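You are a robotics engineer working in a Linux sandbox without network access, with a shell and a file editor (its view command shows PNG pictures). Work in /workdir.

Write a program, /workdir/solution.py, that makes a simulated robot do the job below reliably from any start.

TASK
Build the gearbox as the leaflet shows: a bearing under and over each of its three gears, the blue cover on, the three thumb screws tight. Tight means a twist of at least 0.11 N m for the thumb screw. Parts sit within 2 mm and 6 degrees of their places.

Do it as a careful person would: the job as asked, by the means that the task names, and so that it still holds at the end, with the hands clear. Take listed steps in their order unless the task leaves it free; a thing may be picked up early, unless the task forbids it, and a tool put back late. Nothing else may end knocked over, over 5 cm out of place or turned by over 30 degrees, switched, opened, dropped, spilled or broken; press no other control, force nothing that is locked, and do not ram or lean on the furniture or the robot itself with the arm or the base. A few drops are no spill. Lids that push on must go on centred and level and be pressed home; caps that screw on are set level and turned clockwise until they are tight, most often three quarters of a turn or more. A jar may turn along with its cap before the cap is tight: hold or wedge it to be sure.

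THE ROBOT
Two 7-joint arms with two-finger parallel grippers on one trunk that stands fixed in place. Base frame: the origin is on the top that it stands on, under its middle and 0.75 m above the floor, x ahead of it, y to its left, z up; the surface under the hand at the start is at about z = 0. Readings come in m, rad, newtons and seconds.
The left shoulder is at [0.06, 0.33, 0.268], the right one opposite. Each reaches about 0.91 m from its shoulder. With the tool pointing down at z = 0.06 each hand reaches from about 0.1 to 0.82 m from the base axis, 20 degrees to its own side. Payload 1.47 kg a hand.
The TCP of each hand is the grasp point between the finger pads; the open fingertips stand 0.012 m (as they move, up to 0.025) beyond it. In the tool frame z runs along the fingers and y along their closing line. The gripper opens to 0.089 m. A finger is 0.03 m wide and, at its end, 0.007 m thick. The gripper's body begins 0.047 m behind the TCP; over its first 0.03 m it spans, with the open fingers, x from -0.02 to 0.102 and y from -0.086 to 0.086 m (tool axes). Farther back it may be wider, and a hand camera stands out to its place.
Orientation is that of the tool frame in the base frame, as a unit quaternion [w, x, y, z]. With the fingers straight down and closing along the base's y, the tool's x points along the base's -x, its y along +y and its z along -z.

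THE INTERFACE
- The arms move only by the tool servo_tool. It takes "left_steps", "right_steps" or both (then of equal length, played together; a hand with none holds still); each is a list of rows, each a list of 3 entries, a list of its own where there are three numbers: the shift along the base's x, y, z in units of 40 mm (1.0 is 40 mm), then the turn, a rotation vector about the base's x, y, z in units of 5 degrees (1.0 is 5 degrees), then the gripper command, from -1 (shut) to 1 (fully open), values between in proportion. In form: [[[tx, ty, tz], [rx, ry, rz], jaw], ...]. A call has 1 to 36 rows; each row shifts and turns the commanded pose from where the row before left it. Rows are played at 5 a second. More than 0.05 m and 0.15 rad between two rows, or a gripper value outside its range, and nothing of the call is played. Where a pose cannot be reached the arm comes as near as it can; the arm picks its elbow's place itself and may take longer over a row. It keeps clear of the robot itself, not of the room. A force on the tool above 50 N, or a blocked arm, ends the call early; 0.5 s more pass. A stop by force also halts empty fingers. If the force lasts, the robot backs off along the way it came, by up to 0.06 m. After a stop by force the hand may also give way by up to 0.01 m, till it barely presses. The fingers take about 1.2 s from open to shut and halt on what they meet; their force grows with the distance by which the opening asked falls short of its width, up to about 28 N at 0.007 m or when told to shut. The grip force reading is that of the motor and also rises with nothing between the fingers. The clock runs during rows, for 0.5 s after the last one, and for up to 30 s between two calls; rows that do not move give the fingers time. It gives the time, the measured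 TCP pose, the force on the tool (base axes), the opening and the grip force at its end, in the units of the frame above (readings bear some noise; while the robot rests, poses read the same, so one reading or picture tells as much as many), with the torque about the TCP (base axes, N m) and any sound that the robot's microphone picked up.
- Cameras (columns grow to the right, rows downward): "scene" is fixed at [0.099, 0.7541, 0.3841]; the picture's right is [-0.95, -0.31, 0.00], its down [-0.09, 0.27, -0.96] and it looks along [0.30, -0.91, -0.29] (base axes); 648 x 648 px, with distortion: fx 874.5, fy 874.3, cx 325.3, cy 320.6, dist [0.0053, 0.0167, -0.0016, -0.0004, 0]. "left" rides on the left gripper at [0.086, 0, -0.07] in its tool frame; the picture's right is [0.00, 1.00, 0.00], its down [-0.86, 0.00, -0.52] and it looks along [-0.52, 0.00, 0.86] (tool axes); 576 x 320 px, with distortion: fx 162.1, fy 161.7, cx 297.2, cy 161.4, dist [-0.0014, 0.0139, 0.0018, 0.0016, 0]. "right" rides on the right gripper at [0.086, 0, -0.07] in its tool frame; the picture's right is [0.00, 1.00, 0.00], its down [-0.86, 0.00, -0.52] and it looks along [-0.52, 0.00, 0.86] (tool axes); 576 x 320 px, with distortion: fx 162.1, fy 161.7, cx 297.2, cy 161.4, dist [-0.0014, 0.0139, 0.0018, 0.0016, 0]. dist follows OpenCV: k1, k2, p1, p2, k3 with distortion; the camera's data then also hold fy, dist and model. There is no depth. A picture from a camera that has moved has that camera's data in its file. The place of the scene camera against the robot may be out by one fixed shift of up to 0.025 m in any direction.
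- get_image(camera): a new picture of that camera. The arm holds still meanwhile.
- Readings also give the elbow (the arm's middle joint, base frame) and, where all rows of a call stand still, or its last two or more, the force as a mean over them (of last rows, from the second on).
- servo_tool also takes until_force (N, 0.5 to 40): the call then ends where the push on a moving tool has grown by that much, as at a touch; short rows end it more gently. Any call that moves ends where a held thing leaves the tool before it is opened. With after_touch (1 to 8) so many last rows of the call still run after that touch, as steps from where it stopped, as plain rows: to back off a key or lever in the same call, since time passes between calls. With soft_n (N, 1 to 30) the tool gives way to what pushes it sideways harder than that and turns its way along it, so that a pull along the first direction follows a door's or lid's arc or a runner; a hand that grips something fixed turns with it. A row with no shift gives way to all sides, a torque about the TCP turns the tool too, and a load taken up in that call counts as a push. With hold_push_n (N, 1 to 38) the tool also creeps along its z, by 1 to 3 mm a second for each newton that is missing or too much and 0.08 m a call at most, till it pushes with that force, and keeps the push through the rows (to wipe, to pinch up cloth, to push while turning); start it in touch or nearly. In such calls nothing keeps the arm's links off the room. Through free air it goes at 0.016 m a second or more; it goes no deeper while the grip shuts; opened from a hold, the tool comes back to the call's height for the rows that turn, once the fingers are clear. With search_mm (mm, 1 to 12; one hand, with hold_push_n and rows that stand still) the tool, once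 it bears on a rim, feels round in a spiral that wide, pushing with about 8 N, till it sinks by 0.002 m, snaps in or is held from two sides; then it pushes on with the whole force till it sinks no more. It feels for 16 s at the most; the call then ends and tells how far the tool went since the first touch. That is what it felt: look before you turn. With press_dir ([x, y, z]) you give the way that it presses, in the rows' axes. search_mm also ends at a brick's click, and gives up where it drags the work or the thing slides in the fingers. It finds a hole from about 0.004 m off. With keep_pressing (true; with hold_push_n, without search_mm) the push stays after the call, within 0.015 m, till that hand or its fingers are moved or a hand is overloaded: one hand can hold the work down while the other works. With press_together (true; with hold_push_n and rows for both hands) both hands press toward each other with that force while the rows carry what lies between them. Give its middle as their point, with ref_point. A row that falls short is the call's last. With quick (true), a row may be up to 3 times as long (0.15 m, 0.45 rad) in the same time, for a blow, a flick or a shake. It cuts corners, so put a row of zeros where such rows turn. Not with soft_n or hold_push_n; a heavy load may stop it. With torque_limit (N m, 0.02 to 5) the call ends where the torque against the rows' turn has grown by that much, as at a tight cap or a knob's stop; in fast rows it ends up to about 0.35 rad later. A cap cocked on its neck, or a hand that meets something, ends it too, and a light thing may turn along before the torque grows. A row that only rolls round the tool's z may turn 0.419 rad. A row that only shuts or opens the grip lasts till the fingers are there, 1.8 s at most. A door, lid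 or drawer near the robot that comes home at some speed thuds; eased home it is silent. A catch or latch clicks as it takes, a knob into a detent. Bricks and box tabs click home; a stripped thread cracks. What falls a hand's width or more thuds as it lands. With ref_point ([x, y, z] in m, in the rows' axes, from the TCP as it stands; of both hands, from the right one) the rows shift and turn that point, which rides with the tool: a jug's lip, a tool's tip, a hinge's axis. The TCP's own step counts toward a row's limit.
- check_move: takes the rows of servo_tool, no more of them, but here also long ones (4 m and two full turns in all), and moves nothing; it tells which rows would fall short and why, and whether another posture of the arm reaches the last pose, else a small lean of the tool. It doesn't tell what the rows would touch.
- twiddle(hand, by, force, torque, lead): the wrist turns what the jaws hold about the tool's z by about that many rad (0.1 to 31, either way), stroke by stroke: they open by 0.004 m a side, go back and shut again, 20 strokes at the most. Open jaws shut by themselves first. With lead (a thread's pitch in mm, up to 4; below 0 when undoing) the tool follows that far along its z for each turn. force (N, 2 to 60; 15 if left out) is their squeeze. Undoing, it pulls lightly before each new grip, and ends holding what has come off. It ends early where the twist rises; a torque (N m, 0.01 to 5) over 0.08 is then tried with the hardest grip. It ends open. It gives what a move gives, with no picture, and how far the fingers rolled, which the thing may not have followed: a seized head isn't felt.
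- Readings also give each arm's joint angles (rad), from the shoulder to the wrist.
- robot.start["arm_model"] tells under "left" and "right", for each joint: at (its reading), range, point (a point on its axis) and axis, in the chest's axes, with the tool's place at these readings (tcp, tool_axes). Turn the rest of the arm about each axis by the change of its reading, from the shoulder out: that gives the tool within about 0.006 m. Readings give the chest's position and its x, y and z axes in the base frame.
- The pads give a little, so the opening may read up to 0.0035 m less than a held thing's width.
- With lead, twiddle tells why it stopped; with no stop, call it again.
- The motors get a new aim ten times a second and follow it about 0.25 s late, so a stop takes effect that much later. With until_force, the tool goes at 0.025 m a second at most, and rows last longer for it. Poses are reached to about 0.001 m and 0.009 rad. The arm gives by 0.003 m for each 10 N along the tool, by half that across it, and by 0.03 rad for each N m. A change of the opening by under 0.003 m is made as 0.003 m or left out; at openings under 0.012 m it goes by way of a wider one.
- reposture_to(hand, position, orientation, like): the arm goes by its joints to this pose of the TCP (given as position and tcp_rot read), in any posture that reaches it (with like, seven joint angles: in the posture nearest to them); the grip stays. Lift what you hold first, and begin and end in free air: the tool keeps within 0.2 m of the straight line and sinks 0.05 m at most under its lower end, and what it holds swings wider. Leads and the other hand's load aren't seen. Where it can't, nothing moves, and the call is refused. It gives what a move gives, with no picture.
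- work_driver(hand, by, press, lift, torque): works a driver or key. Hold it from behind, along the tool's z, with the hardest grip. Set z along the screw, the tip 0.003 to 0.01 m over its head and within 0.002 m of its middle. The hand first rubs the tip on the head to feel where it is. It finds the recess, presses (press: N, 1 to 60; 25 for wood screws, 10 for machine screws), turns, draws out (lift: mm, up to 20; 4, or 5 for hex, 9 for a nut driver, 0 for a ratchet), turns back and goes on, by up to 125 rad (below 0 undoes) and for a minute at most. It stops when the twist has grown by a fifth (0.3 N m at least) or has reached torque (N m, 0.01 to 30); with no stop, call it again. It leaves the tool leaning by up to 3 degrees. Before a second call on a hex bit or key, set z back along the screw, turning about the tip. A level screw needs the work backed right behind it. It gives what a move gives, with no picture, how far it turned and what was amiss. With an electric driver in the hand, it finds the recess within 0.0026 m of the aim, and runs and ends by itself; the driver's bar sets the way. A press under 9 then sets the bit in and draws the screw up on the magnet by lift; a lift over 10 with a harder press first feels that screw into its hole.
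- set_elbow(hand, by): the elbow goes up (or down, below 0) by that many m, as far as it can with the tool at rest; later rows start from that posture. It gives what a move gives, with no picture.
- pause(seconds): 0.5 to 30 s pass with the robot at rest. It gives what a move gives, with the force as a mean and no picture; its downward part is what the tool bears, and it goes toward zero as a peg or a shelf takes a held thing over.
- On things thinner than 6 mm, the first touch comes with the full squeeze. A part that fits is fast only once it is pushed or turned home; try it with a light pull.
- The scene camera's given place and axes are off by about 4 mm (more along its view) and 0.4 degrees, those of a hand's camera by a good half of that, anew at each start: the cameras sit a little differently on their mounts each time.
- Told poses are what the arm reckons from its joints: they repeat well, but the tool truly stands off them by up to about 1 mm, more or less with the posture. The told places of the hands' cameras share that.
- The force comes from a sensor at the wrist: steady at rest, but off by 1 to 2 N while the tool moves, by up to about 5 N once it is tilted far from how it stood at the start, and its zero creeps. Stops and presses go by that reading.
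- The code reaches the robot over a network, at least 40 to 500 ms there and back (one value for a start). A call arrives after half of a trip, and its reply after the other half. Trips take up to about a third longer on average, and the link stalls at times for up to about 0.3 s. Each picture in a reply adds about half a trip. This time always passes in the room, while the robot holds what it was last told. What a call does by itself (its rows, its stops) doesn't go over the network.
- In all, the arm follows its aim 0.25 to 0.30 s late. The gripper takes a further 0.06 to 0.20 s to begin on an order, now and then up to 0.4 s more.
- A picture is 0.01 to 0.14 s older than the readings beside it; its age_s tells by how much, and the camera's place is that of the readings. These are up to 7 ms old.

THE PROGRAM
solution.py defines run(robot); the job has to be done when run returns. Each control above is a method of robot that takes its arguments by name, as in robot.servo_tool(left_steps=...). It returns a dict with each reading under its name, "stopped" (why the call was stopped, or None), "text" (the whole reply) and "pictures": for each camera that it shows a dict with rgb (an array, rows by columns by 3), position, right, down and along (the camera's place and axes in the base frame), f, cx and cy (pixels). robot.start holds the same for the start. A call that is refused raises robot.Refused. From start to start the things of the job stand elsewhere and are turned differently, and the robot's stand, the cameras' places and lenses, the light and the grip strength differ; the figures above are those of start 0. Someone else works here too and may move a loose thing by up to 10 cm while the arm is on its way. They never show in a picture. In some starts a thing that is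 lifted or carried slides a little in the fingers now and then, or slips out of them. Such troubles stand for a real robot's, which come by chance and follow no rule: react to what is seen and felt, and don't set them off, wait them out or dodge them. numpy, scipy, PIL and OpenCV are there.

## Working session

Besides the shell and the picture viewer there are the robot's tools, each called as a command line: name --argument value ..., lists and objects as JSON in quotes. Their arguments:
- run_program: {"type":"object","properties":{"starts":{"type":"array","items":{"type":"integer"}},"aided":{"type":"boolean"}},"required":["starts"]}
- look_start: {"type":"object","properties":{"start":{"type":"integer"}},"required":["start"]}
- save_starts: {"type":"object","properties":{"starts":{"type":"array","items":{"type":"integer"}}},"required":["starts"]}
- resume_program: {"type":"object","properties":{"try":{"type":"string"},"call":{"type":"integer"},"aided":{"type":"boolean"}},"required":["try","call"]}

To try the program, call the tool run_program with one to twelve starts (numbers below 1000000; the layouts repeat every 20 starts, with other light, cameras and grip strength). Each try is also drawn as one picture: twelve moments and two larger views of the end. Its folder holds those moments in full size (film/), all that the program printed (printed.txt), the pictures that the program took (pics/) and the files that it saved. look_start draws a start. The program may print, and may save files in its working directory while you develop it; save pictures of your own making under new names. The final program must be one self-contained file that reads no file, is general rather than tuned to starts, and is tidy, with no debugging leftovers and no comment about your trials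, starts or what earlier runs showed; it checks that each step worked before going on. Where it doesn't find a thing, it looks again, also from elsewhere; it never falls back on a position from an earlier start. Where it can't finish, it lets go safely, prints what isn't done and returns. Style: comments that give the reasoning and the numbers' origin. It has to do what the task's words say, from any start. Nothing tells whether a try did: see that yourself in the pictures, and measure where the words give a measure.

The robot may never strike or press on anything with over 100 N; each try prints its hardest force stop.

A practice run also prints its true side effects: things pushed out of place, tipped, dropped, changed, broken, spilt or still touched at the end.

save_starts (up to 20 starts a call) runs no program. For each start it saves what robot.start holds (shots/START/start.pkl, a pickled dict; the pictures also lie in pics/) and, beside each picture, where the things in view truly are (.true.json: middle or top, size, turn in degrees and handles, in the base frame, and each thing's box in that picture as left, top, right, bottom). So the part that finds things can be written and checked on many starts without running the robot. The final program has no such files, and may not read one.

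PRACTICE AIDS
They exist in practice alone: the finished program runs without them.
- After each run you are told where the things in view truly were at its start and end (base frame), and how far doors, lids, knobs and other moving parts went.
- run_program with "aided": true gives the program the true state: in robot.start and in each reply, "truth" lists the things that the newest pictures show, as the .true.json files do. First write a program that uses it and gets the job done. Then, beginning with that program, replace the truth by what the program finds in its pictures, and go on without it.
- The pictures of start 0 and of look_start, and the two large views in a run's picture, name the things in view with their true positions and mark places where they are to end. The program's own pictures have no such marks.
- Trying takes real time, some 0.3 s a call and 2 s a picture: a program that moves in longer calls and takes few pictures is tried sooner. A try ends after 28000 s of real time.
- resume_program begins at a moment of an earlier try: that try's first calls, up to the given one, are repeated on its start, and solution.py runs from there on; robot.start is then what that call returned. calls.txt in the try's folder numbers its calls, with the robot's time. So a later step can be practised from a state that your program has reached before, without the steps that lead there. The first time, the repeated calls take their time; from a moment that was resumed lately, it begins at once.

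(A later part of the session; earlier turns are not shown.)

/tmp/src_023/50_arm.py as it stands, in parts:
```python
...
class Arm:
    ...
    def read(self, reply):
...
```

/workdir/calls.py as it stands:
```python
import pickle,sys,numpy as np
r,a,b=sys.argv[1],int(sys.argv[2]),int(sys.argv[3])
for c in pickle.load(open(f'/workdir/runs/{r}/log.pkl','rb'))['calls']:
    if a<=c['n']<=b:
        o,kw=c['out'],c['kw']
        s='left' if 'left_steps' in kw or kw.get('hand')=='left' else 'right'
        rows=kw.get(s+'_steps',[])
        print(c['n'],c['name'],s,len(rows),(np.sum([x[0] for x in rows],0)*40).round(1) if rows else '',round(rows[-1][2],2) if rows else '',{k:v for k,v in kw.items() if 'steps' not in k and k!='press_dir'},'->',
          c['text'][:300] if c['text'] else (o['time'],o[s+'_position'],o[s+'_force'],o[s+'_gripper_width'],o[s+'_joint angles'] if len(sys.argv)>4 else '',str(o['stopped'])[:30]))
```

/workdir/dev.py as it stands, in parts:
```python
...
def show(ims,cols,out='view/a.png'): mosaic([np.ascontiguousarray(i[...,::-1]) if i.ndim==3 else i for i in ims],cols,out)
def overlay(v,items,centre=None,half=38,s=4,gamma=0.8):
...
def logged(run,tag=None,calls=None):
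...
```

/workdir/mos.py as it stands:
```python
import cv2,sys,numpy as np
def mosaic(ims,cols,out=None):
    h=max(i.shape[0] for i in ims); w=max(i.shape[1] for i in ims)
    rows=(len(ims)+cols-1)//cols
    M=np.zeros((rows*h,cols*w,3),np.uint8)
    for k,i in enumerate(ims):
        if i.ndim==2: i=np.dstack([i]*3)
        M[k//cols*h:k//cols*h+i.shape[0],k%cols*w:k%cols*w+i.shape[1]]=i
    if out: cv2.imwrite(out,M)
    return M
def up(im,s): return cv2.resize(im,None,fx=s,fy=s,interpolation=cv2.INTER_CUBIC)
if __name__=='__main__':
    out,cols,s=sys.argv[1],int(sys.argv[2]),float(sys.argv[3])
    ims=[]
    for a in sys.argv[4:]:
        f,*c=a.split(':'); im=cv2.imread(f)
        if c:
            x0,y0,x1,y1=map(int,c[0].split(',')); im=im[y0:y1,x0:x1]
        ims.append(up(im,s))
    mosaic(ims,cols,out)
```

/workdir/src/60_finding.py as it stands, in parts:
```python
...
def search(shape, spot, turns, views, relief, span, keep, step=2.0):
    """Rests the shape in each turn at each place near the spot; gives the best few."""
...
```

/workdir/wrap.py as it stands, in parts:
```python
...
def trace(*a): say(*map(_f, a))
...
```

run_program --starts '[209,211,213,214,215,216,217]'

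```text
start 209: the program ran to its end; ended at 1799 s after 1151 calls; force stops 0; side effects: none; picture: runs/026_start209/film.png
truly, at the start (base frame, m): large bearing middle [0.265, 0.105, 0.028], turned -90.0 degrees; large bearing middle [0.265, 0.165, 0.028], turned -90.0 degrees; small bearing middle [0.265, -0.15, 0.028], turned -90.0 degrees; small bearing middle [0.265, -0.2, 0.028], turned -90.0 degrees; small bearing middle [0.325, -0.15, 0.028], turned -90.0 degrees; small bearing middle [0.325, -0.2, 0.028], turned -90.0 degrees; differential gear middle [0.371, 0.261, 0.017], turned 55.0 degrees; idler shaft middle [0.415, 0.141, 0.028], turned -20.0 degrees; idler gear middle [0.416, 0.019, 0.021], turned 177.0 degrees; top shaft middle [0.188, -0.002, 0.022], turned -4.0 degrees; gearbox cover middle [0.422, -0.189, 0.032], turned -90.0 degrees; thumb screw middle [0.437, 0.075, 0.024], turned 1.0 degrees; thumb screw middle [0.211, 0.175, 0.024], turned 93.0 degrees; thumb screw middle [0.361, -0.134, 0.024], turned -28.0 degrees; lower gearbox half middle [0.35, -0.019, 0.023], turned -90.0 degrees; gearbox parts board middle [0.35, -0.025, 0.015], turned -90.0 degrees
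truly, at the end (base frame, m): differential gear middle [0.351, 0.003, 0.036], turned 23.0 degrees; top shaft middle [0.348, -0.059, 0.042], turned 9.0 degrees; gearbox cover middle [0.35, -0.018, 0.045], turned -92.0 degrees; thumb screw middle [0.316, -0.053, 0.04], turned -160.0 degrees; thumb screw middle [0.381, -0.056, 0.04], turned -47.0 degrees; thumb screw middle [0.352, 0.041, 0.04], turned 41.0 degrees; gear grease tub middle [0.61, -0.57, 0.015], turned -85.0 degrees; copper grease tub middle [0.595, -0.635, 0.015], turned -100.0 degrees
Trying again: the large bearing slipped out of the fingers
Trying again: the small bearing slipped out of the fingers
The gearbox is built, and its three screws are tight.
calls 1149 sim 1798.6 wall 3008 cpu 121 {'servo_tool': 1399, 'get_image': 105, 'check_move': 56, 'reposture_to': 27, 'set_elbow': 1, 'twiddle': 1242}

start 211: the program ran to its end; ended at 2057 s after 1233 calls; force stops 0; side effects: none; picture: runs/026_start211/film.png
truly, at the start (base frame, m): large bearing middle [0.215, 0.105, 0.028], turned -90.0 degrees; large bearing middle [0.215, 0.165, 0.028], turned -90.0 degrees; small bearing middle [0.215, -0.15, 0.028], turned -90.0 degrees; small bearing middle [0.215, -0.2, 0.028], turned -90.0 degrees; small bearing middle [0.275, -0.15, 0.028], turned -90.0 degrees; small bearing middle [0.275, -0.2, 0.028], turned -90.0 degrees; differential gear middle [0.124, 0.16, 0.017], turned -72.0 degrees; idler shaft middle [0.376, 0.027, 0.028], turned -28.0 degrees; idler gear middle [0.377, -0.032, 0.021], turned -22.0 degrees; top shaft middle [0.271, 0.099, 0.038], turned 131.0 degrees; gearbox cover middle [0.372, -0.189, 0.032], turned -90.0 degrees; thumb screw middle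 [0.17, -0.077, 0.024], turned 29.0 degrees; thumb screw middle [0.273, 0.225, 0.024], turned 151.0 degrees; thumb screw middle [0.333, 0.18, 0.024], turned -116.0 degrees; gearbox leaflet middle [0.582, 0.009, 0.133], turned -90.0 degrees; lower gearbox half middle [0.3, -0.019, 0.023], turned -90.0 degrees
truly, at the end (base frame, m): differential gear middle [0.3, 0.004, 0.036], turned -103.0 degrees; top shaft middle [0.297, -0.059, 0.042], turned 114.0 degrees; gearbox cover middle [0.299, -0.018, 0.045], turned -92.0 degrees; thumb screw middle [0.302, 0.042, 0.04], turned 42.0 degrees; thumb screw middle [0.331, -0.056, 0.04], turned 51.0 degrees; thumb screw middle [0.265, -0.053, 0.04], turned 148.0 degrees; gear grease tub middle [0.56, -0.57, 0.015], turned -85.0 degrees; copper grease tub middle [0.545, -0.635, 0.015], turned -100.0 degrees; thin shock oil bottle middle [0.645, -0.515, 0.051], turned -115.0 degrees; medium shock oil bottle middle [0.636, -0.567, 0.051], turned -90.0 degrees
The gearbox is built, and its three screws are tight.
calls 1231 sim 2056.5 wall 3317 cpu 92 {'servo_tool': 1677, 'get_image': 92, 'check_move': 82, 'reposture_to': 51, 'set_elbow': 1, 'twiddle': 1239}

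start 213: the program ran to its end; ended at 1970 s after 1201 calls; force stops 0; side effects: none; picture: runs/026_start213/film.png
truly, at the start (base frame, m): large bearing middle [0.215, 0.105, 0.028], turned -90.0 degrees; large bearing middle [0.215, 0.165, 0.028], turned -90.0 degrees; small bearing middle [0.215, -0.15, 0.028], turned -90.0 degrees; small bearing middle [0.215, -0.2, 0.028], turned -90.0 degrees; small bearing middle [0.275, -0.15, 0.028], turned -90.0 degrees; small bearing middle [0.275, -0.2, 0.028], turned -90.0 degrees; differential gear middle [0.378, 0.222, 0.033], turned 158.0 degrees; idler shaft middle [0.167, 0.059, 0.028], turned 160.0 degrees; idler gear middle [0.27, 0.205, 0.021], turned 7.0 degrees; top shaft middle [0.313, 0.085, 0.038], turned -171.0 degrees; gearbox cover middle [0.372, -0.189, 0.032], turned -90.0 degrees; thumb screw middle [0.11, -0.119, 0.008], turned -50.0 degrees; thumb screw middle [0.319, 0.159, 0.024], turned -65.0 degrees; thumb screw middle [0.28, 0.163, 0.024], turned 160.0 degrees; gearbox leaflet middle [0.569, 0.01, 0.133], turned -94.0 degrees; lower gearbox half middle [0.3, -0.019, 0.023], turned -90.0 degrees
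truly, at the end (base frame, m): differential gear middle [0.3, 0.004, 0.036], turned 126.0 degrees; top shaft middle [0.298, -0.059, 0.042], turned 171.0 degrees; gearbox cover middle [0.299, -0.018, 0.045], turned -92.0 degrees; thumb screw middle [0.265, -0.053, 0.04], turned 139.0 degrees; thumb screw middle [0.302, 0.042, 0.04], turned 171.0 degrees; thumb screw middle [0.331, -0.056, 0.04], turned 44.0 degrees; gear grease tub middle [0.56, -0.57, 0.015], turned -85.0 degrees; copper grease tub middle [0.545, -0.635, 0.015], turned -100.0 degrees; thin shock oil bottle middle [0.645, -0.515, 0.051], turned -115.0 degrees; medium shock oil bottle middle [0.636, -0.567, 0.051], turned -90.0 degrees
The gearbox is built, and its three screws are tight.
calls 1201 sim 1969.6 wall 3188 cpu 108 {'servo_tool': 1556, 'get_image': 95, 'check_move': 64, 'reposture_to': 56, 'twiddle': 1216}

start 214: the program ran to its end; ended at 2093 s after 1213 calls; force stops 0; side effects: none; picture: runs/026_start214/film.png
truly, at the start (base frame, m): large bearing middle [0.215, 0.105, 0.028], turned -90.0 degrees; large bearing middle [0.215, 0.165, 0.028], turned -90.0 degrees; small bearing middle [0.215, -0.15, 0.028], turned -90.0 degrees; small bearing middle [0.215, -0.2, 0.028], turned -90.0 degrees; small bearing middle [0.275, -0.15, 0.028], turned -90.0 degrees; small bearing middle [0.275, -0.2, 0.028], turned -90.0 degrees; differential gear middle [0.319, 0.254, 0.019], turned 104.0 degrees; idler shaft middle [0.312, -0.145, 0.028], turned 38.0 degrees; idler gear middle [0.133, 0.096, 0.005], turned 168.0 degrees; top shaft middle [0.141, 0.043, 0.022], turned -67.0 degrees; gearbox cover middle [0.32, -0.301, 0.027], turned 6.0 degrees; thumb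 screw middle [0.143, -0.122, 0.008], turned -61.0 degrees; thumb screw middle [0.238, 0.255, 0.018], turned 108.0 degrees; thumb screw middle [0.433, 0.047, 0.024], turned -34.0 degrees; gearbox leaflet middle [0.559, 0.001, 0.133], turned -90.0 degrees; lower gearbox half middle [0.3, -0.019, 0.023], turned -90.0 degrees
truly, at the end (base frame, m): differential gear middle [0.301, 0.002, 0.036], turned 100.0 degrees; top shaft middle [0.3, -0.061, 0.042], turned -173.0 degrees; gearbox cover middle [0.301, -0.02, 0.045], turned -91.0 degrees; thumb screw middle [0.267, -0.056, 0.04], turned 114.0 degrees; thumb screw middle [0.333, -0.056, 0.04], turned -138.0 degrees; thumb screw middle [0.301, 0.04, 0.04], turned 24.0 degrees; gear grease tub middle [0.56, -0.57, 0.015], turned -85.0 degrees; copper grease tub middle [0.545, -0.635, 0.015], turned -100.0 degrees; thin shock oil bottle middle [0.645, -0.515, 0.051], turned -115.0 degrees; medium shock oil bottle middle [0.636, -0.567, 0.051], turned -90.0 degrees
The gearbox is built, and its three screws are tight.
calls 1213 sim 2092.7 wall 3258 cpu 98 {'servo_tool': 1602, 'get_image': 105, 'check_move': 96, 'reposture_to': 50, 'twiddle': 1214}

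start 215: the program ran to its end; ended at 1802 s after 1091 calls; force stops 0; side effects: none; picture: runs/026_start215/film.png
truly, at the start (base frame, m): large bearing middle [0.215, 0.105, 0.028], turned -90.0 degrees; large bearing middle [0.215, 0.165, 0.028], turned -90.0 degrees; small bearing middle [0.215, -0.15, 0.028], turned -90.0 degrees; small bearing middle [0.215, -0.2, 0.028], turned -90.0 degrees; small bearing middle [0.275, -0.15, 0.028], turned -90.0 degrees; small bearing middle [0.275, -0.2, 0.028], turned -90.0 degrees; differential gear middle [0.336, 0.266, 0.017], turned -33.0 degrees; idler shaft middle [0.183, 0.091, 0.028], turned 30.0 degrees; idler gear middle [0.142, -0.017, 0.005], turned -104.0 degrees; top shaft middle [0.173, -0.068, 0.038], turned -177.0 degrees; gearbox cover middle [0.372, -0.189, 0.032], turned -90.0 degrees; thumb screw middle [0.397, 0.209, 0.024], turned 120.0 degrees; thumb screw middle [0.146, 0.094, 0.008], turned -13.0 degrees; thumb screw middle [0.13, -0.114, 0.008], turned -132.0 degrees; gearbox leaflet middle [0.57, -0.043, 0.133], turned -87.0 degrees; lower gearbox half middle [0.3, -0.019, 0.023], turned -90.0 degrees
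truly, at the end (base frame, m): differential gear middle [0.3, 0.003, 0.036], turned -79.0 degrees; top shaft middle [0.299, -0.06, 0.042], turned -163.0 degrees; gearbox cover middle [0.3, -0.019, 0.045], turned -92.0 degrees; thumb screw middle [0.332, -0.056, 0.04], turned 10.0 degrees; thumb screw middle [0.266, -0.054, 0.04], turned -153.0 degrees; thumb screw middle [0.302, 0.041, 0.04], turned 78.0 degrees; gear grease tub middle [0.56, -0.57, 0.015], turned -85.0 degrees; copper grease tub middle [0.545, -0.635, 0.015], turned -100.0 degrees; thin shock oil bottle middle [0.645, -0.515, 0.051], turned -115.0 degrees; medium shock oil bottle middle [0.636, -0.567, 0.051], turned -90.0 degrees
The gearbox is built, and its three screws are tight.
calls 1091 sim 1801.6 wall 2902 cpu 103 {'servo_tool': 1310, 'get_image': 89, 'check_move': 62, 'reposture_to': 59, 'twiddle': 1207}

start 216: the program ran to its end; ended at 2182 s after 1068 calls; force stops 0; side effects: none; picture: runs/026_start216/film.png
truly, at the start (base frame, m): large bearing middle [0.265, 0.155, 0.028], turned -90.0 degrees; large bearing middle [0.265, 0.215, 0.028], turned -90.0 degrees; small bearing middle [0.265, -0.1, 0.028], turned -90.0 degrees; small bearing middle [0.265, -0.15, 0.028], turned -90.0 degrees; small bearing middle [0.325, -0.1, 0.028], turned -90.0 degrees; small bearing middle [0.325, -0.15, 0.028], turned -90.0 degrees; differential gear middle [0.195, 0.028, 0.02], turned -10.0 degrees; idler shaft middle [0.318, 0.147, 0.028], turned 143.0 degrees; idler gear middle [0.427, 0.281, 0.021], turned -14.0 degrees; top shaft middle [0.275, 0.036, 0.038], turned -10.0 degrees; gearbox cover middle [0.422, -0.139, 0.032], turned -90.0 degrees; thumb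 screw middle [0.195, 0.24, 0.008], turned -13.0 degrees; thumb screw middle [0.476, 0.155, 0.024], turned 3.0 degrees; thumb screw middle [0.163, 0.134, 0.008], turned 142.0 degrees; gearbox leaflet middle [0.62, 0.053, 0.133], turned -91.0 degrees; lower gearbox half middle [0.35, 0.031, 0.023], turned -90.0 degrees
truly, at the end (base frame, m): differential gear middle [0.351, 0.054, 0.036], turned 66.0 degrees; top shaft middle [0.348, -0.009, 0.042], turned -28.0 degrees; gearbox cover middle [0.35, 0.032, 0.045], turned -92.0 degrees; thumb screw middle [0.381, -0.006, 0.04], turned 8.0 degrees; thumb screw middle [0.352, 0.091, 0.04], turned 96.0 degrees; thumb screw middle [0.315, -0.003, 0.04], turned 165.0 degrees; gear grease tub middle [0.61, -0.52, 0.015], turned -85.0 degrees; copper grease tub middle [0.595, -0.585, 0.015], turned -100.0 degrees
The gearbox is built, and its three screws are tight.
calls 1068 sim 2181.5 wall 3356 cpu 102 {'servo_tool': 1670, 'get_image': 120, 'check_move': 97, 'reposture_to': 37, 'twiddle': 1251}

start 217: the program ran to its end; ended at 2171 s after 1211 calls; force stops 0; side effects: none; picture: runs/026_start217/film.png
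truly, at the start (base frame, m): large bearing middle [0.215, 0.105, 0.028], turned -90.0 degrees; large bearing middle [0.215, 0.165, 0.028], turned -90.0 degrees; small bearing middle [0.215, -0.15, 0.028], turned -90.0 degrees; small bearing middle [0.215, -0.2, 0.028], turned -90.0 degrees; small bearing middle [0.275, -0.15, 0.028], turned -90.0 degrees; small bearing middle [0.275, -0.2, 0.028], turned -90.0 degrees; differential gear middle [0.166, -0.006, 0.033], turned 127.0 degrees; idler shaft middle [0.144, 0.143, 0.012], turned 132.0 degrees; idler gear middle [0.396, 0.138, 0.021], turned 159.0 degrees; top shaft middle [0.235, 0.054, 0.038], turned 88.0 degrees; gearbox cover middle [0.372, -0.189, 0.032], turned -90.0 degrees; thumb screw middle [0.261, 0.225, 0.024], turned -30.0 degrees; thumb screw middle [0.246, 0.271, 0.008], turned 173.0 degrees; thumb screw middle [0.153, 0.081, 0.024], turned 126.0 degrees; gearbox leaflet middle [0.558, -0.05, 0.133], turned -89.0 degrees; lower gearbox half middle [0.3, -0.019, 0.023], turned -90.0 degrees
truly, at the end (base frame, m): differential gear middle [0.3, 0.004, 0.036], turned 125.0 degrees; top shaft middle [0.298, -0.059, 0.042], turned 72.0 degrees; gearbox cover middle [0.299, -0.018, 0.045], turned -92.0 degrees; thumb screw middle [0.265, -0.053, 0.04], turned 96.0 degrees; thumb screw middle [0.331, -0.055, 0.04], turned -160.0 degrees; thumb screw middle [0.302, 0.042, 0.04], turned -167.0 degrees; gear grease tub middle [0.56, -0.57, 0.015], turned -85.0 degrees; copper grease tub middle [0.545, -0.635, 0.015], turned -100.0 degrees; thin shock oil bottle middle [0.645, -0.515, 0.051], turned -115.0 degrees; medium shock oil bottle middle [0.636, -0.567, 0.051], turned -90.0 degrees
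The gearbox is built, and its three screws are tight.
calls 1211 sim 2170.9 wall 3393 cpu 117 {'servo_tool': 1584, 'get_image': 111, 'check_move': 102, 'reposture_to': 73, 'twiddle': 1312}
```

```bash
cd /workdir; ls runs/026_start211 runs/026_start211/film; for r in runs/02[456]_*; do echo $r $(grep -B1 " gap " $r/trace.txt | grep -o "twist.*\]" | sed -E 's/twist [-0-9.]+ ([0-9]+) \[([^]]*)\].*/\1:\2;/' ) ; done; grep -h -B3 " gap " runs/026_start211/trace.txt | cut -c1-250
```

```text
runs/026_start211:
calls.txt
film
film.png
log.pkl
pics
printed.txt
solution.py
trace.txt

runs/026_start211/film:
00_0s.png
01_55s.png
02_103s.png
03_170s.png
04_302s.png
05_472s.png
06_652s.png
07_850s.png
08_1047s.png
09_1290s.png
10_1675s.png
11_2057s.png
runs/024_start118
runs/024_start200
runs/024_start204
runs/024_start210
runs/024_start212
runs/024_start218
runs/025_start201
runs/025_start202
runs/025_start203
runs/025_start205
runs/025_start206
runs/025_start207
runs/025_start208
runs/026_start209
runs/026_start211
runs/026_start213
runs/026_start214
runs/026_start215
runs/026_start216
runs/026_start217
#1050 t1563 housing [-1.06  0.28 29.  ] -1.48 0.56 True
#1066 t1582 twist -0.01 9 [0.1  0.11 0.11 0.11 0.15 0.18] 16.0 27.8 [1.2, -0.5, -0.1]
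#1070 t1587 housing [-1.27  0.46 29.  ] -1.58 0.58 True
#1074 t1594 gap 0.24 [0.7, -0.5, 0.4]
--
#1119 t1789 housing [-0.34 -0.18 29.  ] -1.36 0.87 True
#1151 t1823 twist -0.01 26 [0.12 0.12 0.12 0.13 0.14 0.14] 16.0 28.0 [0.9, -0.5, -0.7]
#1155 t1829 housing [-0.55 -0.01 29.  ] -1.78 0.87 True
#1158 t1835 gap 0.34 [0.7, -0.7, -0.3]
--
#1185 t2000 housing [-1.55  0.79 29.  ] -1.95 0.84 True
#1216 t2032 twist -0.01 24 [0.12 0.12 0.12 0.13 0.14 0.15] 15.7 28.1 [0.7, -0.2, -0.8]
#1220 t2038 housing [-1.43  0.77 29.  ] -2.15 0.83 True
#1224 t2046 gap 0.04 [0.5, -0.4, -0.6]
```

View /workdir/runs/026_start211/film.png

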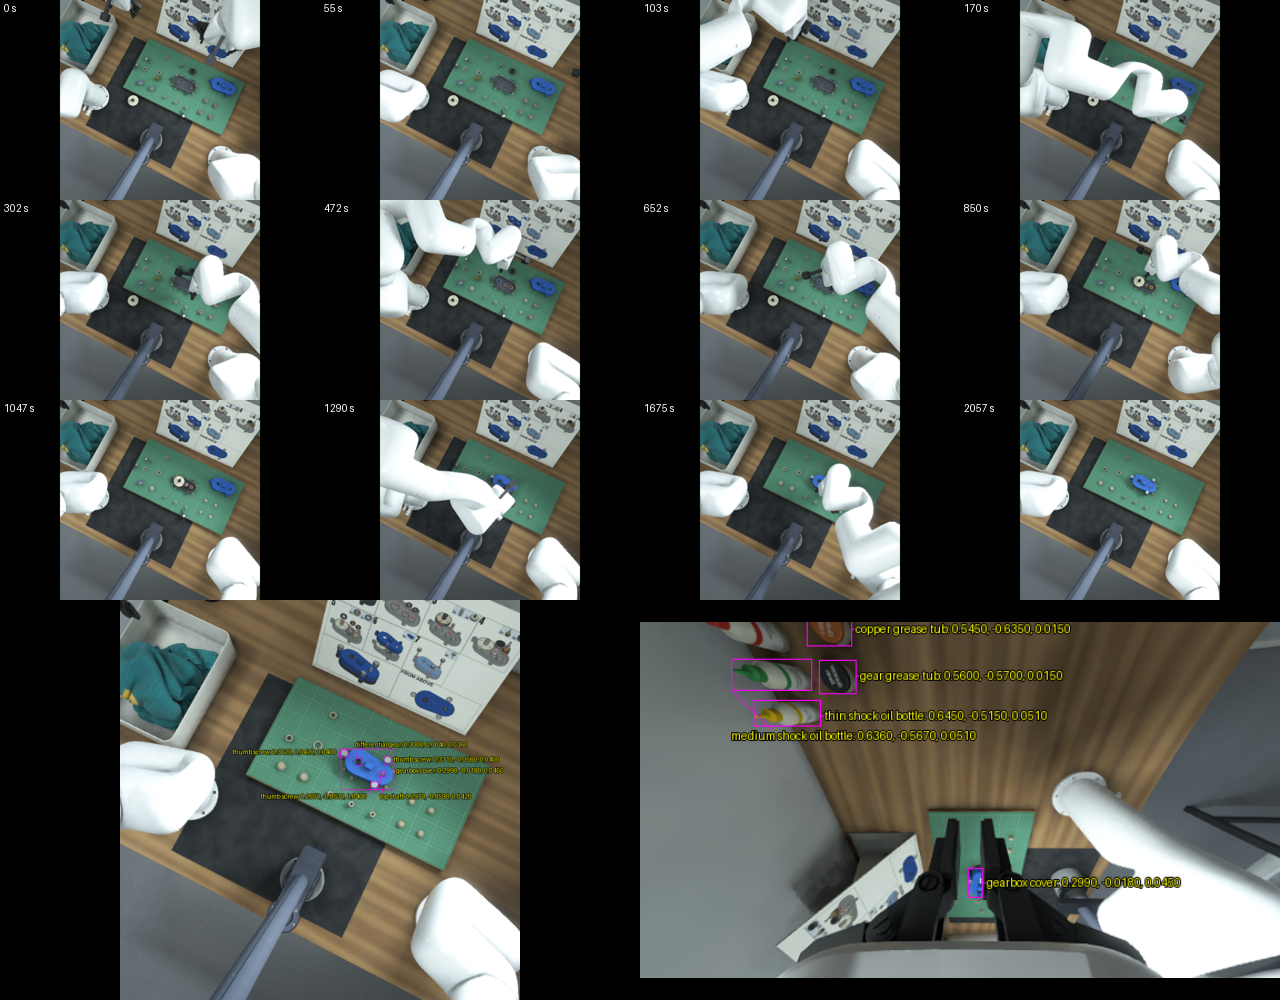

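```bash
cd /workdir && python3 - <<'EOF'
import glob,re,numpy as np
S=[];G=[]
for r in sorted(glob.glob('runs/02[456]_*')):
    L=open(r+'/trace.txt').read().split('\n'); last=None; out=[]
    for l in L:
        m=re.search(r'twist (\S+) (\d+) \[([^]]*)\]',l)
        if m: last=(int(m.group(2)),[float(x) for x in m.group(3).split()])
        m=re.search(r' gap (\S+)',l)
        if m: out.append((last[0],last[1][-2],last[1][-1],float(m.group(1)))); S.append(last[1][-2])
    H=[l for l in L if ' housing ' in l][-1].split('housing')[1]
    print(r[5:],out,H)
print(np.percentile(S,[0,5,25,50,100]))
EOF
grep -h "   #" runs/02[456]_*/trace.txt | sed -E 's/ *#[0-9]+ //; s/[-0-9.]+/N/g' | cut -c1-230 | sort | uniq -c | sort -rn | head -30; grep -h "hardest" runs/02[456]_*/trace.txt | head
```

```text
024_start118 [(7, 0.14, 0.19, -0.06), (15, 0.14, 0.16, 0.14), (30, 0.13, 0.15, 0.04)]  [-0.69  0.38 29.  ] -3.08 0.81 True
024_start200 [(2, 0.15, 0.16, 0.24), (15, 0.14, 0.16, 0.24), (2, 0.15, 0.2, -0.06)]  [-0.1   0.55 29.  ] -1.56 0.76 True
024_start204 [(9, 0.15, 0.15, 0.34), (6, 0.15, 0.15, 0.34), (16, 0.15, 0.16, -0.06)]  [ 0.19 -0.04 29.  ] -1.18 0.8 True
024_start210 [(8, 0.14, 0.15, 0.04), (12, 0.16, 0.21, 0.04), (30, 0.12, 0.12, 0.04)]  [ 0.27 -0.36 29.  ] -1.22 0.81 True
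024_start212 [(12, 0.15, 0.16, 0.04), (3, 0.14, 0.15, 0.24), (2, 0.14, 0.17, 0.04)]  [-0.35  0.15 29.  ] -2.97 0.76 True
024_start218 [(30, 0.13, 0.14, 0.24), (6, 0.14, 0.15, 0.14), (6, 0.14, 0.14, 0.14)]  [-1.14  0.65 29.  ] -2.84 0.76 True
025_start201 [(4, 0.14, 0.14, 0.14), (11, 0.14, 0.16, 0.34), (4, 0.14, 0.18, 0.14)]  [ 0.44 -0.85 29.  ] -0.48 0.82 True
025_start202 [(13, 0.17, 0.18, 0.14), (8, 0.15, 0.15, 0.04), (15, 0.14, 0.17, 0.04)]  [-0.32  0.39 29.  ] -1.57 0.82 True
025_start203 [(6, 0.14, 0.14, 0.04), (4, 0.16, 0.22, 0.34), (11, 0.14, 0.14, 0.34)]  [-0.39  0.05 29.  ] -1.99 0.74 True
025_start205 [(3, 0.14, 0.15, -0.16), (5, 0.14, 0.16, 0.24), (5, 0.14, 0.16, 0.04)]  [ 0.15 -0.89 29.  ] -0.66 0.8 True
025_start206 [(2, 0.15, 0.15, 0.04), (11, 0.14, 0.18, 0.24), (4, 0.14, 0.15, 0.04)]  [-0.46  0.   29.  ] -2.1 0.76 True
025_start207 [(30, 0.12, 0.13, 0.04), (20, 0.14, 0.15, 0.04), (30, 0.13, 0.14, -0.06)]  [-0.05 -0.16 29.  ] -1.27 0.84 True
025_start208 [(8, 0.14, 0.15, 0.34), (10, 0.14, 0.15, 0.14), (3, 0.14, 0.19, 0.34)]  [-0.63  0.19 29.  ] -2.29 0.8 True
026_start209 [(6, 0.14, 0.15, 0.24), (14, 0.14, 0.15, 0.24), (11, 0.14, 0.19, 0.04)]  [-0.55  0.5  29.  ] -1.83 0.78 True
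026_start211 [(9, 0.15, 0.18, 0.24), (26, 0.14, 0.14, 0.34), (24, 0.14, 0.15, 0.04)]  [-1.43  0.77 29.  ] -2.15 0.83 True
026_start213 [(12, 0.14, 0.16, 0.44), (12, 0.15, 0.16, 0.34), (17, 0.14, 0.16, 0.44)]  [-1.06  0.43 29.  ] -2.42 0.73 True
026_start214 [(14, 0.14, 0.14, 0.04), (13, 0.14, 0.14, 0.14), (13, 0.14, 0.18, 0.14)]  [ 0.76 -0.87 29.  ] -0.31 0.77 True
026_start215 [(12, 0.14, 0.18, 0.14), (3, 0.14, 0.15, 0.24), (5, 0.14, 0.17, 0.24)]  [-0.63 -0.56 29.  ] -1.55 0.68 True
026_start216 [(17, 0.16, 0.17, 0.14), (7, 0.15, 0.17, 0.04), (8, 0.15, 0.17, 0.14)]  [-0.64  0.09 29.  ] -3.19 0.79 True
026_start217 [(12, 0.15, 0.16, 0.34), (4, 0.15, 0.18, 0.24), (8, 0.14, 0.16, 0.34)]  [-1.09  0.47 29.  ] -2.49 0.76 True
[0.12 0.13 0.14 0.14 0.17]
     86 twiddle: fingers rolled: N | strokes: N
     38 twiddle: fingers rolled: N | strokes: N | stopped: the twist at the wrist rose to the torque asked for
      4 servo_tool: stopped in row N (left hand): the held thing left the tool; the commanded pose is now the measured one
      3 servo_tool: the right tool went since the first touch: [N, N, N] | stopped in row N (right hand): it sank and bears again, or is held from two sides; the commanded pose is now the measured one
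      3 servo_tool: the left tool went since the first touch: [N, N, N] | stopped in row N (left hand): it sank and bears again, or is held from two sides; the commanded pose is now the measured one
      1 servo_tool: stopped in row N (right hand): the held thing left the tool; the commanded pose is now the measured one
```

```bash
cd /workdir && for r in runs/024_start210 runs/025_start207 runs/024_start218 runs/024_start200; do echo $r; grep -E "twist|twiddle" $r/trace.txt | cut -c1-170; done; python3 - <<'EOF'
import glob,re,numpy as np
for r in sorted(glob.glob('runs/02[0-6]_*')):
    g=[float(m.group(1)) for m in re.finditer(r'twist \S+ \d+ \[[^]]*\] \S+ (\S+)',open(r+'/trace.txt').read())]
    if g: print(r[5:],round(np.median(g),1),end='; ')
EOF
cat exp/twid.py | head -60
```

```text
runs/024_start210
#873 t1346 twist 0.02 3 [0.   0.   0.   0.02] 16.0 28.3 [-0.2, 1.0, 0.1]
   #875 twiddle: fingers rolled: 18.675 | strokes: 7
#885 t1429 twist 0.02 3 [0.   0.01 0.01 0.02] 16.0 28.2 [1.6, -0.4, 0.3]
   #887 twiddle: fingers rolled: 18.675 | strokes: 7
#908 t1525 twist 0.01 8 [0.08 0.09 0.12 0.13 0.14 0.15] 16.0 28.1 [0.6, 0.6, 0.6]
#928 t1555 twist 0.01 3 [0.   0.02 0.02 0.02] 15.6 28.0 [0.5, 0.3, 0.5]
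   #930 twiddle: fingers rolled: 19.373 | strokes: 7
#951 t1652 twist 0.01 3 [0.   0.01 0.02 0.02] 16.0 28.1 [0.7, 0.1, 0.8]
   #953 twiddle: fingers rolled: 18.727 | strokes: 9
#977 t1771 twist 0.01 12 [0.12 0.13 0.13 0.13 0.16 0.21] 16.0 28.0 [0.5, -0.4, 0.6]
#1001 t1806 twist 0.01 3 [0.   0.   0.   0.01] 16.0 27.9 [0.4, -0.4, 0.3]
   #1003 twiddle: fingers rolled: 18.5 | strokes: 7
#1019 t1896 twist 0.02 3 [0. 0. 0. 0.] 16.0 27.9 [0.1, -0.2, 0.0]
   #1021 twiddle: fingers rolled: 18.5 | strokes: 7
#1060 t2011 twist 0.02 30 [0.1  0.1  0.11 0.12 0.12 0.12] 16.0 28.1 [0.2, -0.4, 0.4]
runs/025_start207
#1028 t1356 twist 0.0 3 [0.   0.01 0.02 0.02] 16.0 28.1 [0.3, 0.1, -1.0]
   #1030 twiddle: fingers rolled: 18.675 | strokes: 7
#1039 t1436 twist 0.0 3 [0.   0.01 0.01 0.02] 16.0 27.6 [0.2, -0.2, -0.8]
   #1041 twiddle: fingers rolled: 18.675 | strokes: 7
#1077 t1540 twist 0.0 30 [0.12 0.12 0.12 0.12 0.12 0.13] 16.0 28.0 [0.3, 0.4, 0.0]
#1104 t1574 twist 0.0 3 [0.   0.01 0.01 0.02] 16.0 27.9 [0.2, -0.1, -0.4]
   #1106 twiddle: fingers rolled: 18.5 | strokes: 7
#1121 t1661 twist 0.0 3 [0.   0.01 0.02 0.02] 16.0 28.2 [0.0, 0.3, -0.4]
   #1123 twiddle: fingers rolled: 18.5 | strokes: 7
#1149 t1754 twist 0.0 20 [0.11 0.11 0.12 0.12 0.14 0.15] 16.0 27.5 [0.3, -0.3, 0.1]
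#1173 t1785 twist 0.0 3 [0.   0.01 0.02 0.02] 15.5 27.9 [0.1, 0.1, -0.3]
   #1175 twiddle: fingers rolled: 18.675 | strokes: 7
#1186 t1867 twist 0.0 3 [0.   0.01 0.01 0.02] 16.0 27.7 [0.1, 0.0, 0.3]
   #1188 twiddle: fingers rolled: 17.767 | strokes: 8 | stopped: the twist at the wrist rose to the torque asked for
#1231 t1983 twist 0.01 30 [0.11 0.12 0.12 0.13 0.13 0.14] 15.5 27.9 [-0.1, 0.1, 0.4]
runs/024_start218
#912 t1181 twist 0.0 3 [0.   0.01 0.01 0.02] 16.1 28.2 [-0.4, -0.5, -0.2]
   #914 twiddle: fingers rolled: 18.5 | strokes: 7
#926 t1262 twist 0.01 3 [0.   0.   0.   0.02] 16.1 28.2 [-0.1, -0.4, -0.4]
   #928 twiddle: fingers rolled: 18.5 | strokes: 7
#965 t1364 twist 0.01 30 [0.11 0.12 0.12 0.13 0.13 0.14] 15.5 27.5 [2.5, -0.7, -0.1]
#989 t1395 twist 0.01 3 [0.   0.01 0.02 0.02] 16.1 27.1 [-0.5, -0.4, -0.1]
   #991 twiddle: fingers rolled: 19.373 | strokes: 7
#1013 t1490 twist 0.02 3 [-0.01 -0.01  0.    0.  ] 16.1 28.5 [-0.3, 0.2, 0.1]
   #1015 twiddle: fingers rolled: 17.785 | strokes: 8 | stopped: the twist at the wrist rose to the torque asked for
#1031 t1581 twist 0.01 6 [0.06 0.11 0.11 0.11 0.14 0.15] 15.5 28.1 [0.1, 0.2, 0.2]
#1056 t1610 twist 0.0 3 [0.   0.02 0.02 0.02] 16.1 28.0 [-0.1, 2.9, 1.1]
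   #1058 twiddle: fingers rolled: 19.373 | strokes: 7
#1083 t1703 twist 0.01 3 [0.   0.01 0.02 0.02] 15.5 28.0 [2.8, 0.3, -0.2]
   #1085 twiddle: fingers rolled: 17.593 | strokes: 8 | stopped: the twist at the wrist rose to the torque asked for
#1110 t1801 twist 0.01 6 [0.07 0.09 0.1  0.12 0.14 0.14] 15.5 27.8 [0.3, 4.0, 1.0]
runs/024_start200
#923 t1166 twist 0.01 3 [0.   0.   0.   0.01] 16.0 28.0 [-0.4, 1.0, 0.0]
   #925 twiddle: fingers rolled: 18.5 | strokes: 7
#938 t1251 twist 0.0 3 [0.   0.01 0.01 0.01] 16.0 27.9 [-1.0, 0.8, -0.1]
   #940 twiddle: fingers rolled: 18.5 | strokes: 7
#949 t1330 twist 0.0 3 [0.   0.01 0.02 0.03] 16.0 27.9 [-0.8, 0.8, 0.2]
   #951 twiddle: fingers rolled: 0.175 | strokes: 2 | stopped: the twist at the wrist rose to the torque asked for
#961 t1356 twist 0.0 2 [0.   0.15 0.16] 15.5 27.9 [-0.2, 1.2, -0.1]
#985 t1385 twist 0.0 3 [0.   0.01 0.01 0.02] 16.0 27.7 [-0.5, 0.8, 0.1]
   #987 twiddle: fingers rolled: 18.675 | strokes: 7
#998 t1466 twist 0.0 3 [0.   0.01 0.01 0.02] 16.0 28.1 [-0.2, 1.4, 0.2]
   #1000 twiddle: fingers rolled: 18.675 | strokes: 7
#1024 t1559 twist 0.0 15 [0.11 0.12 0.12 0.13 0.14 0.16] 16.0 28.0 [-0.7, 1.2, 0.0]
#1049 t1589 twist -0.02 3 [0.   0.02 0.02 0.03] 16.0 28.5 [-0.4, 1.1, -0.3]
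   #1051 twiddle: fingers rolled: 18.5 | strokes: 7
#1065 t1673 twist -0.01 3 [0.   0.01 0.01 0.02] 16.0 27.8 [-0.6, 1.1, 0.1]
   #1067 twiddle: fingers rolled: 18.5 | strokes: 7
#1076 t1752 twist -0.01 3 [0.   0.01 0.03 0.03] 16.0 28.1 [-0.4, 1.1, 0.0]
   #1078 twiddle: fingers rolled: 0.175 | strokes: 2 | stopped: the twist at the wrist rose to the torque asked for
#1090 t1781 twist -0.01 2 [0.   0.15 0.2 ] 15.5 27.9 [-0.3, 1.3, -0.1]
024_start118 28.0; 024_start200 27.9; 024_start204 28.0; 024_start210 28.1; 024_start212 26.0; 024_start218 28.0; 025_start201 24.6; 025_start202 27.9; 025_start203 27.8; 025_start205 27.9; 025_start206 27.9; 025_start207 27.9; 025_start208 27.8; 026_start209 28.0; 026_start211 28.0; 026_start213 28.0; 026_start214 27.9; 026_start215 28.0; 026_start216 27.0; 026_start217 27.9; def main(robot):
    b=restore(robot,'012_start1',12)
    screw=b.built[-1]; screw.pose.p[2]=26
    arm=b.use(b.handiest(screw.middle)); arm.raise_elbow()
    grip=Grip(16,Z*36,7)
    tool=min((grip.tool(screw.pose,s) for s in range(0,360,15)),key=lambda t:abs(arm.polar(t)[6]-180))
    arm.travel(tool.moved(Z*20),b.relief(),26.0)
    def see():
        v=arm.look(); s=fit(SCREW,screw.pose,[v],(0.7,0.7,2.5),0); trace('screw',s.p,agreement(SCREW,s,[v]),'arm',arm.pose.p,lean_and_yaw(arm.pose.R),arm.opening,arm.angles); return s
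    screw.pose=Pose((*see().p[:2],26)); tool=Pose((*screw.pose.p[:2],tool.p[2]),tool.R)
    arm.settle(tool.moved(Z*12),0.4); arm.feel_down(12); arm.settle(tool,0.3)
    see()
    n=0
    for i in range(6):
        r=robot.twiddle(hand=arm.side,by=31.0,force=15,torque=0.15,lead=1.0); arm.read(r)
        trace(r['left_force'],r['left_torque'])
        screw.pose=see()
        n+=bool(r['stopped'])
        if n==2: break
    # twist against angle
    tool=min((grip.tool(screw.pose,s) for s in range(0,360,5)),key=lambda t:abs(arm.polar(t)[6]-220))
    arm.play(straight(arm.pose,tool)); arm.look(); arm.settle(tool,0.3)
    arm.set_opening(0); trace('grip',arm.opening,arm.reply['left_force'],arm.reply['left_torque'])
    for i in range(40):
        d=-1 if i<5 else -3
        p=arm.pose; r=robot.servo_tool(left_steps=[[[0,0,0],[0,0,d/5],-1]]); arm.read(r)
        trace(i,lean_and_yaw(arm.pose.R),r['left_force'],r['left_torque'],arm.opening)
        if abs(r['left_torque'][2])>0.6: break
    arm.set_opening(26); see()
    arm.shift(Z*30)
run=wrapped(main)
```

```bash
cd /workdir && python3 calls.py 025_start208 829 848 | cut -c1-260; cat > /tmp/v1.py <<'EOF'
exec(open("/workdir/dev.py").read())
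V=logged('025_start208',calls=[832,845,848,851,854])
ims=[]
for v in V:
    ims.append(overlay(v,[],centre=np.array([0,66,50.]),half=70,s=3)); print(v.call)
show(ims,3)
EOF
python3 /tmp/v1.py
```

```text
829 servo_tool left 3 [0. 0. 0.] -1.0 {} -> (1186.5, [0.3205, 0.1933, 0.046], [-1.5, -0.9, -1.3], 0.0156, '', 'None')
830 servo_tool left 5 [-0. -0. 12.] -1.0 {} -> (1188.2, [0.3202, 0.1931, 0.0576], [-1.6, -0.7, -1.6], 0.0156, '', 'None')
831 servo_tool left 21 [ 11.7 -62.8  43.8] -1.0 {} -> (1193.2, [0.3323, 0.1306, 0.1023], [-1.7, -0.6, -1.3], 0.0156, '', 'None')
833 servo_tool left 3 [  0.    0.  -13.8] -1.0 {} -> (1195.1, [0.3318, 0.1301, 0.0884], [-1.8, -1.0, -1.5], 0.0156, '', 'None')
834 servo_tool left 2 [1.2 0.8 0.1] -1.0 {} -> (1196.3, [0.3338, 0.1311, 0.0881], [-1.7, -1.0, -1.6], 0.0156, '', 'None')
835 servo_tool left 2 [-0.8 -0.2  0.4] -1.0 {} -> (1197.5, [0.3326, 0.1312, 0.0892], [-1.5, -1.0, -1.6], 0.0156, '', 'None')
836 servo_tool left 2 [ 0.4 -0.3 -0.7] -1.0 {} -> (1198.6, [0.3325, 0.1311, 0.088], [-1.8, -1.1, -1.3], 0.0156, '', 'None')
837 servo_tool left 2 [ 0.5 -0.2  0.5] -1.0 {} -> (1199.8, [0.3332, 0.1304, 0.0891], [-1.7, -1.3, -1.5], 0.0156, '', 'None')
838 servo_tool left 14 [  0.   0. -13.] -1.0 {'until_force': 2.5} -> (1203.4, [0.3335, 0.1305, 0.0759], [-1.5, -1.2, -1.1], 0.0156, '', 'None')
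839 servo_tool left 3 [0. 0. 0.] -0.53 {} -> (1205.0, [0.3335, 0.1305, 0.0759], [-1.6, -1.3, -0.9], 0.0208, '', 'None')
840 servo_tool left 9 [ 0.1 -0.1 40. ] -0.53 {} -> (1207.6, [0.3327, 0.1303, 0.1157], [-1.7, -1.3, -1.5], 0.0208, '', 'None')
841 servo_tool left 2 [-0.  -0.  42.9] -0.53 {} -> (1209.0, [0.3326, 0.1304, 0.1589], [-1.5, -1.2, -1.4], 0.0208, '', 'None')
842 reposture_to left 0   {'hand': 'left', 'position': [0.3326, 0.1304, 0.1589], 'orientation': [0.368921981250576, -0.23495031326256194, 0.89381097896481, 0.09897906814039845], 'like': [1.0660061110363757, -0.3218310379750671, 0.0, 2.7082612033833997, -0.9592
843 check_move left 8 [30.8 21.6 -9.1] -0.53 {} -> every row is in reach
844 servo_tool left 8 [30.8 21.6 -9.1] 0.58 {} -> (1214.0, [0.3636, 0.1519, 0.1495], [-1.5, -1.3, -1.2], 0.07, '', 'None')
845 reposture_to left 0   {'hand': 'left', 'position': [0.3636, 0.1519, 0.1495], 'orientation': [-0.0019999030070561793, -0.3599825412701123, 0.9329547527917078, -0.0019999030070561793], 'like': [0.5277805742648384, -0.28710528630333043, 0.0, 2.577353905454107
846 check_move left 2 [ -0.4  -0.4 -54.3] 0.58 {} -> every row is in reach
847 servo_tool left 3 [ -0.4  -0.4 -54.3] 0.58 {} -> (1217.2, [0.3628, 0.1515, 0.0948], [-1.3, -1.1, -1.2], 0.07, '', 'None')
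832
848
851
854
```

View /workdir/view/a.png

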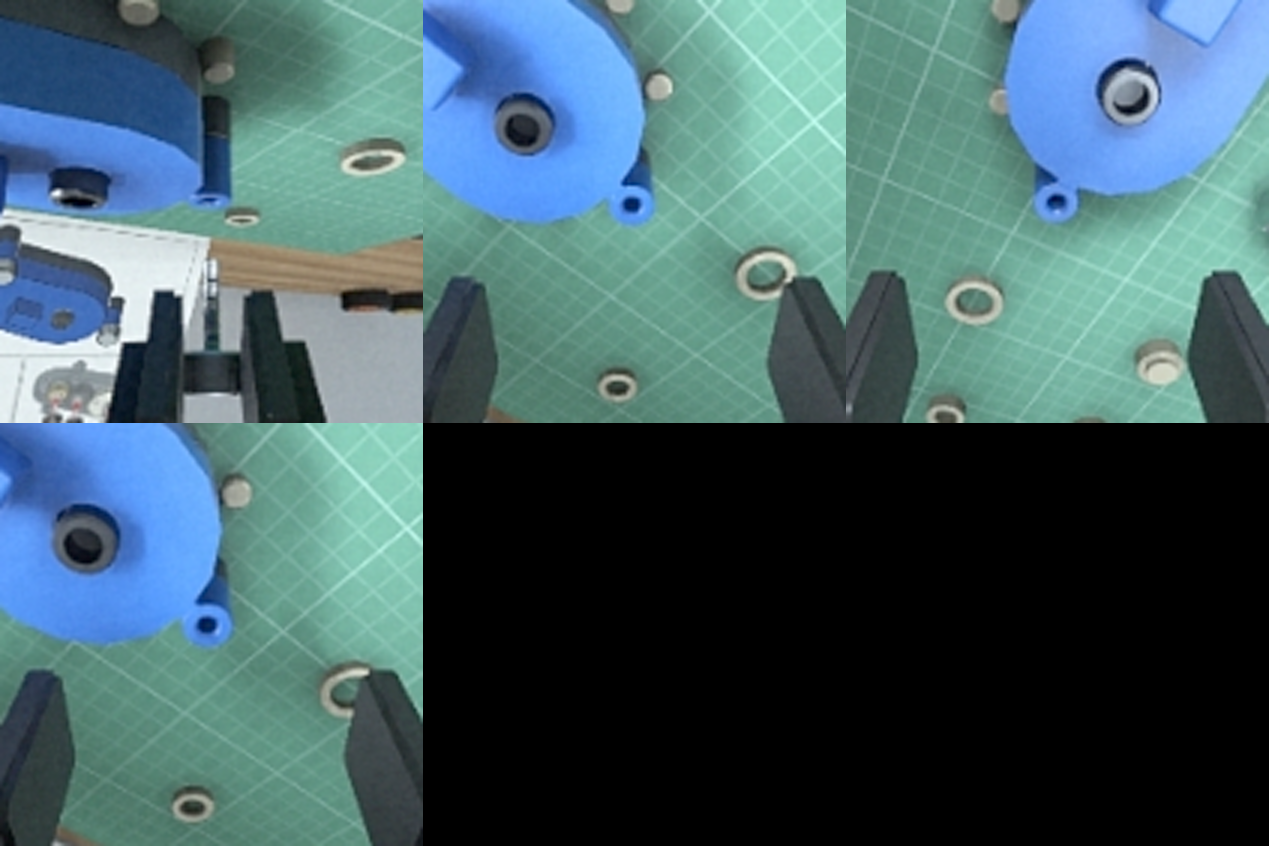

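```bash
cd /workdir && sed -n 836,841p runs/025_start208/calls.txt | cut -c1-200; cat > solution.py <<'EOF'
import numpy as np
def run(robot):
    def tell(tag):
        for cam in ('left','scene'):
            r = robot.get_image(camera=cam)
            print(tag, cam, r['left_position'], r['left_force'], r['left_gripper_width'], [{k: v for k, v in t.items() if k not in ('box', 'size', 'handles')} for t in r['truth']['things' ] if ('screw' in t['name'] or 'cover' in t['name']) and abs(t['centre'][0]-0.35)<0.03] if isinstance(r['truth'],dict) else [{k: v for k, v in t.items() if k not in ('box', 'size', 'handles')} for t in r['truth'] if ('screw' in t['name'] or 'cover' in t['name']) and abs(t['centre'][0]-0.35)<0.03 and t['centre'][1]<0.2])
    tell('before')
    for i in range(3):
        robot.servo_tool(left_steps=[[[0, 0, -1 / 40], [0, 0, 0], -1]] * (5 if i == 0 else 4), until_force=2.5)
        tell('down %d' % i)
EOF
```

```text
836 1198.6 s servo_tool
837 1199.8 s servo_tool
838 1203.4 s servo_tool
839 1205.0 s servo_tool
840 1207.6 s servo_tool
841 1209.0 s servo_tool
```

resume_program --try "025_start208" --call 837 --aided true

```text
start 208: the program crashed; ended at 1200 s after 1 calls; force stops 0; side effects: gearbox screw is still touched; picture: runs/027_start208/film.png
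truly, at the start (base frame, m): large bearing middle [0.265, 0.205, 0.028], turned -90.0 degrees; large bearing middle [0.265, 0.265, 0.028], turned -90.0 degrees; small bearing middle [0.265, -0.05, 0.028], turned -90.0 degrees; small bearing middle [0.265, -0.1, 0.028], turned -90.0 degrees; small bearing middle [0.325, -0.05, 0.028], turned -90.0 degrees; small bearing middle [0.325, -0.1, 0.028], turned -90.0 degrees; differential gear middle [0.195, -0.023, 0.02], turned 120.0 degrees; idler shaft middle [0.39, 0.262, 0.028], turned 132.0 degrees; idler gear middle [0.255, 0.35, 0.005], turned 83.0 degrees; top shaft middle [0.418, 0.014, 0.038], turned -116.0 degrees; gearbox cover middle [0.414, -0.127, 0.032], turned 65.0 degrees; thumb screw middle [0.452, 0.003, 0.024], turned 109.0 degrees; thumb screw middle [0.332, 0.33, 0.024], turned 65.0 degrees; thumb screw middle [0.288, 0.141, 0.024], turned -113.0 degrees; lower gearbox half middle [0.35, 0.081, 0.023], turned -90.0 degrees; gearbox leaflet middle [0.611, 0.03, 0.133], turned -90.0 degrees
truly, at the end (base frame, m): differential gear middle [0.351, 0.103, 0.036], turned 153.0 degrees; top shaft middle [0.35, 0.04, 0.042], turned -117.0 degrees; gearbox cover middle [0.351, 0.081, 0.045], turned -91.0 degrees; thumb screw middle [0.453, 0.003, 0.024], turned 109.0 degrees; thumb screw middle [0.332, 0.33, 0.024], turned 65.0 degrees; thumb screw middle [0.352, 0.141, 0.069], turned -161.0 degrees; lower gearbox half middle [0.35, 0.081, 0.023], turned -90.0 degrees; gearbox parts board middle [0.35, 0.075, 0.015], turned -90.0 degrees; gearbox leaflet middle [0.611, 0.03, 0.133], turned -90.0 degrees; gear grease tub middle [0.61, -0.47, 0.015], turned -85.0 degrees; copper grease tub middle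 [0.595, -0.535, 0.015], turned -100.0 degrees
Traceback (most recent call last):
  File "solution.py", line 7, in run
    tell('before')
    ~~~~^^^^^^^^^^
  File "solution.py", line 6, in tell
    print(tag, cam, r['left_position'], r['left_force'], r['left_gripper_width'], [{k: v for k, v in t.items() if k not in ('box', 'size', 'handles')} for t in r['truth']['things' ] if ('screw' in t['name'] or 'cover' in t['name']) and abs(t['centre'][0]-0.35)<0.03] if isinstance(r['truth'],dict) else [{k: v for k, v in t.items() if k not in ('box', 'size', 'handles')} for t in r['truth'] if ('screw' in t['name'] or 'cover' in t['name']) and abs(t['centre'][0]-0.35)<0.03 and t['centre'][1]<0.2])
                    ~^^^^^^^^^^^^^^^^^
KeyError: 'left_position'
```

```bash
cd /workdir && cat > solution.py <<'EOF'
import numpy as np
def run(robot):
    def tell(tag, reply):
        seen = {}
        for cam in ('left','scene'):
            r = robot.get_image(camera=cam)
            T = r['truth']['things'] if isinstance(r['truth'],dict) else r['truth']
            for t in T:
                if 'screw' in t['name'] and abs(t['centre'][1]-0.12)<0.08 or 'cover' in t['name']: seen[t['name']] = {k: v for k, v in t.items() if k not in ('box', 'handles', 'name')}
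        print(tag, reply['left_position'], reply['left_force'], reply['left_gripper_width'], seen)
    tell('before', robot.start)
    for i in range(3):
        tell('down %d' % i, robot.servo_tool(left_steps=[[[0, 0, -1 / 40], [0, 0, 0], -1]] * (5 if i == 0 else 4), until_force=2.5))
    tell('open', robot.servo_tool(left_steps=[[[0, 0, 0], [0, 0, 0], -0.53]] * 3))
    tell('up', robot.servo_tool(left_steps=[[[0, 0, 4.44/40], [0, 0, 0], -0.53]] * 9))
EOF
```

```text
(no output)
```

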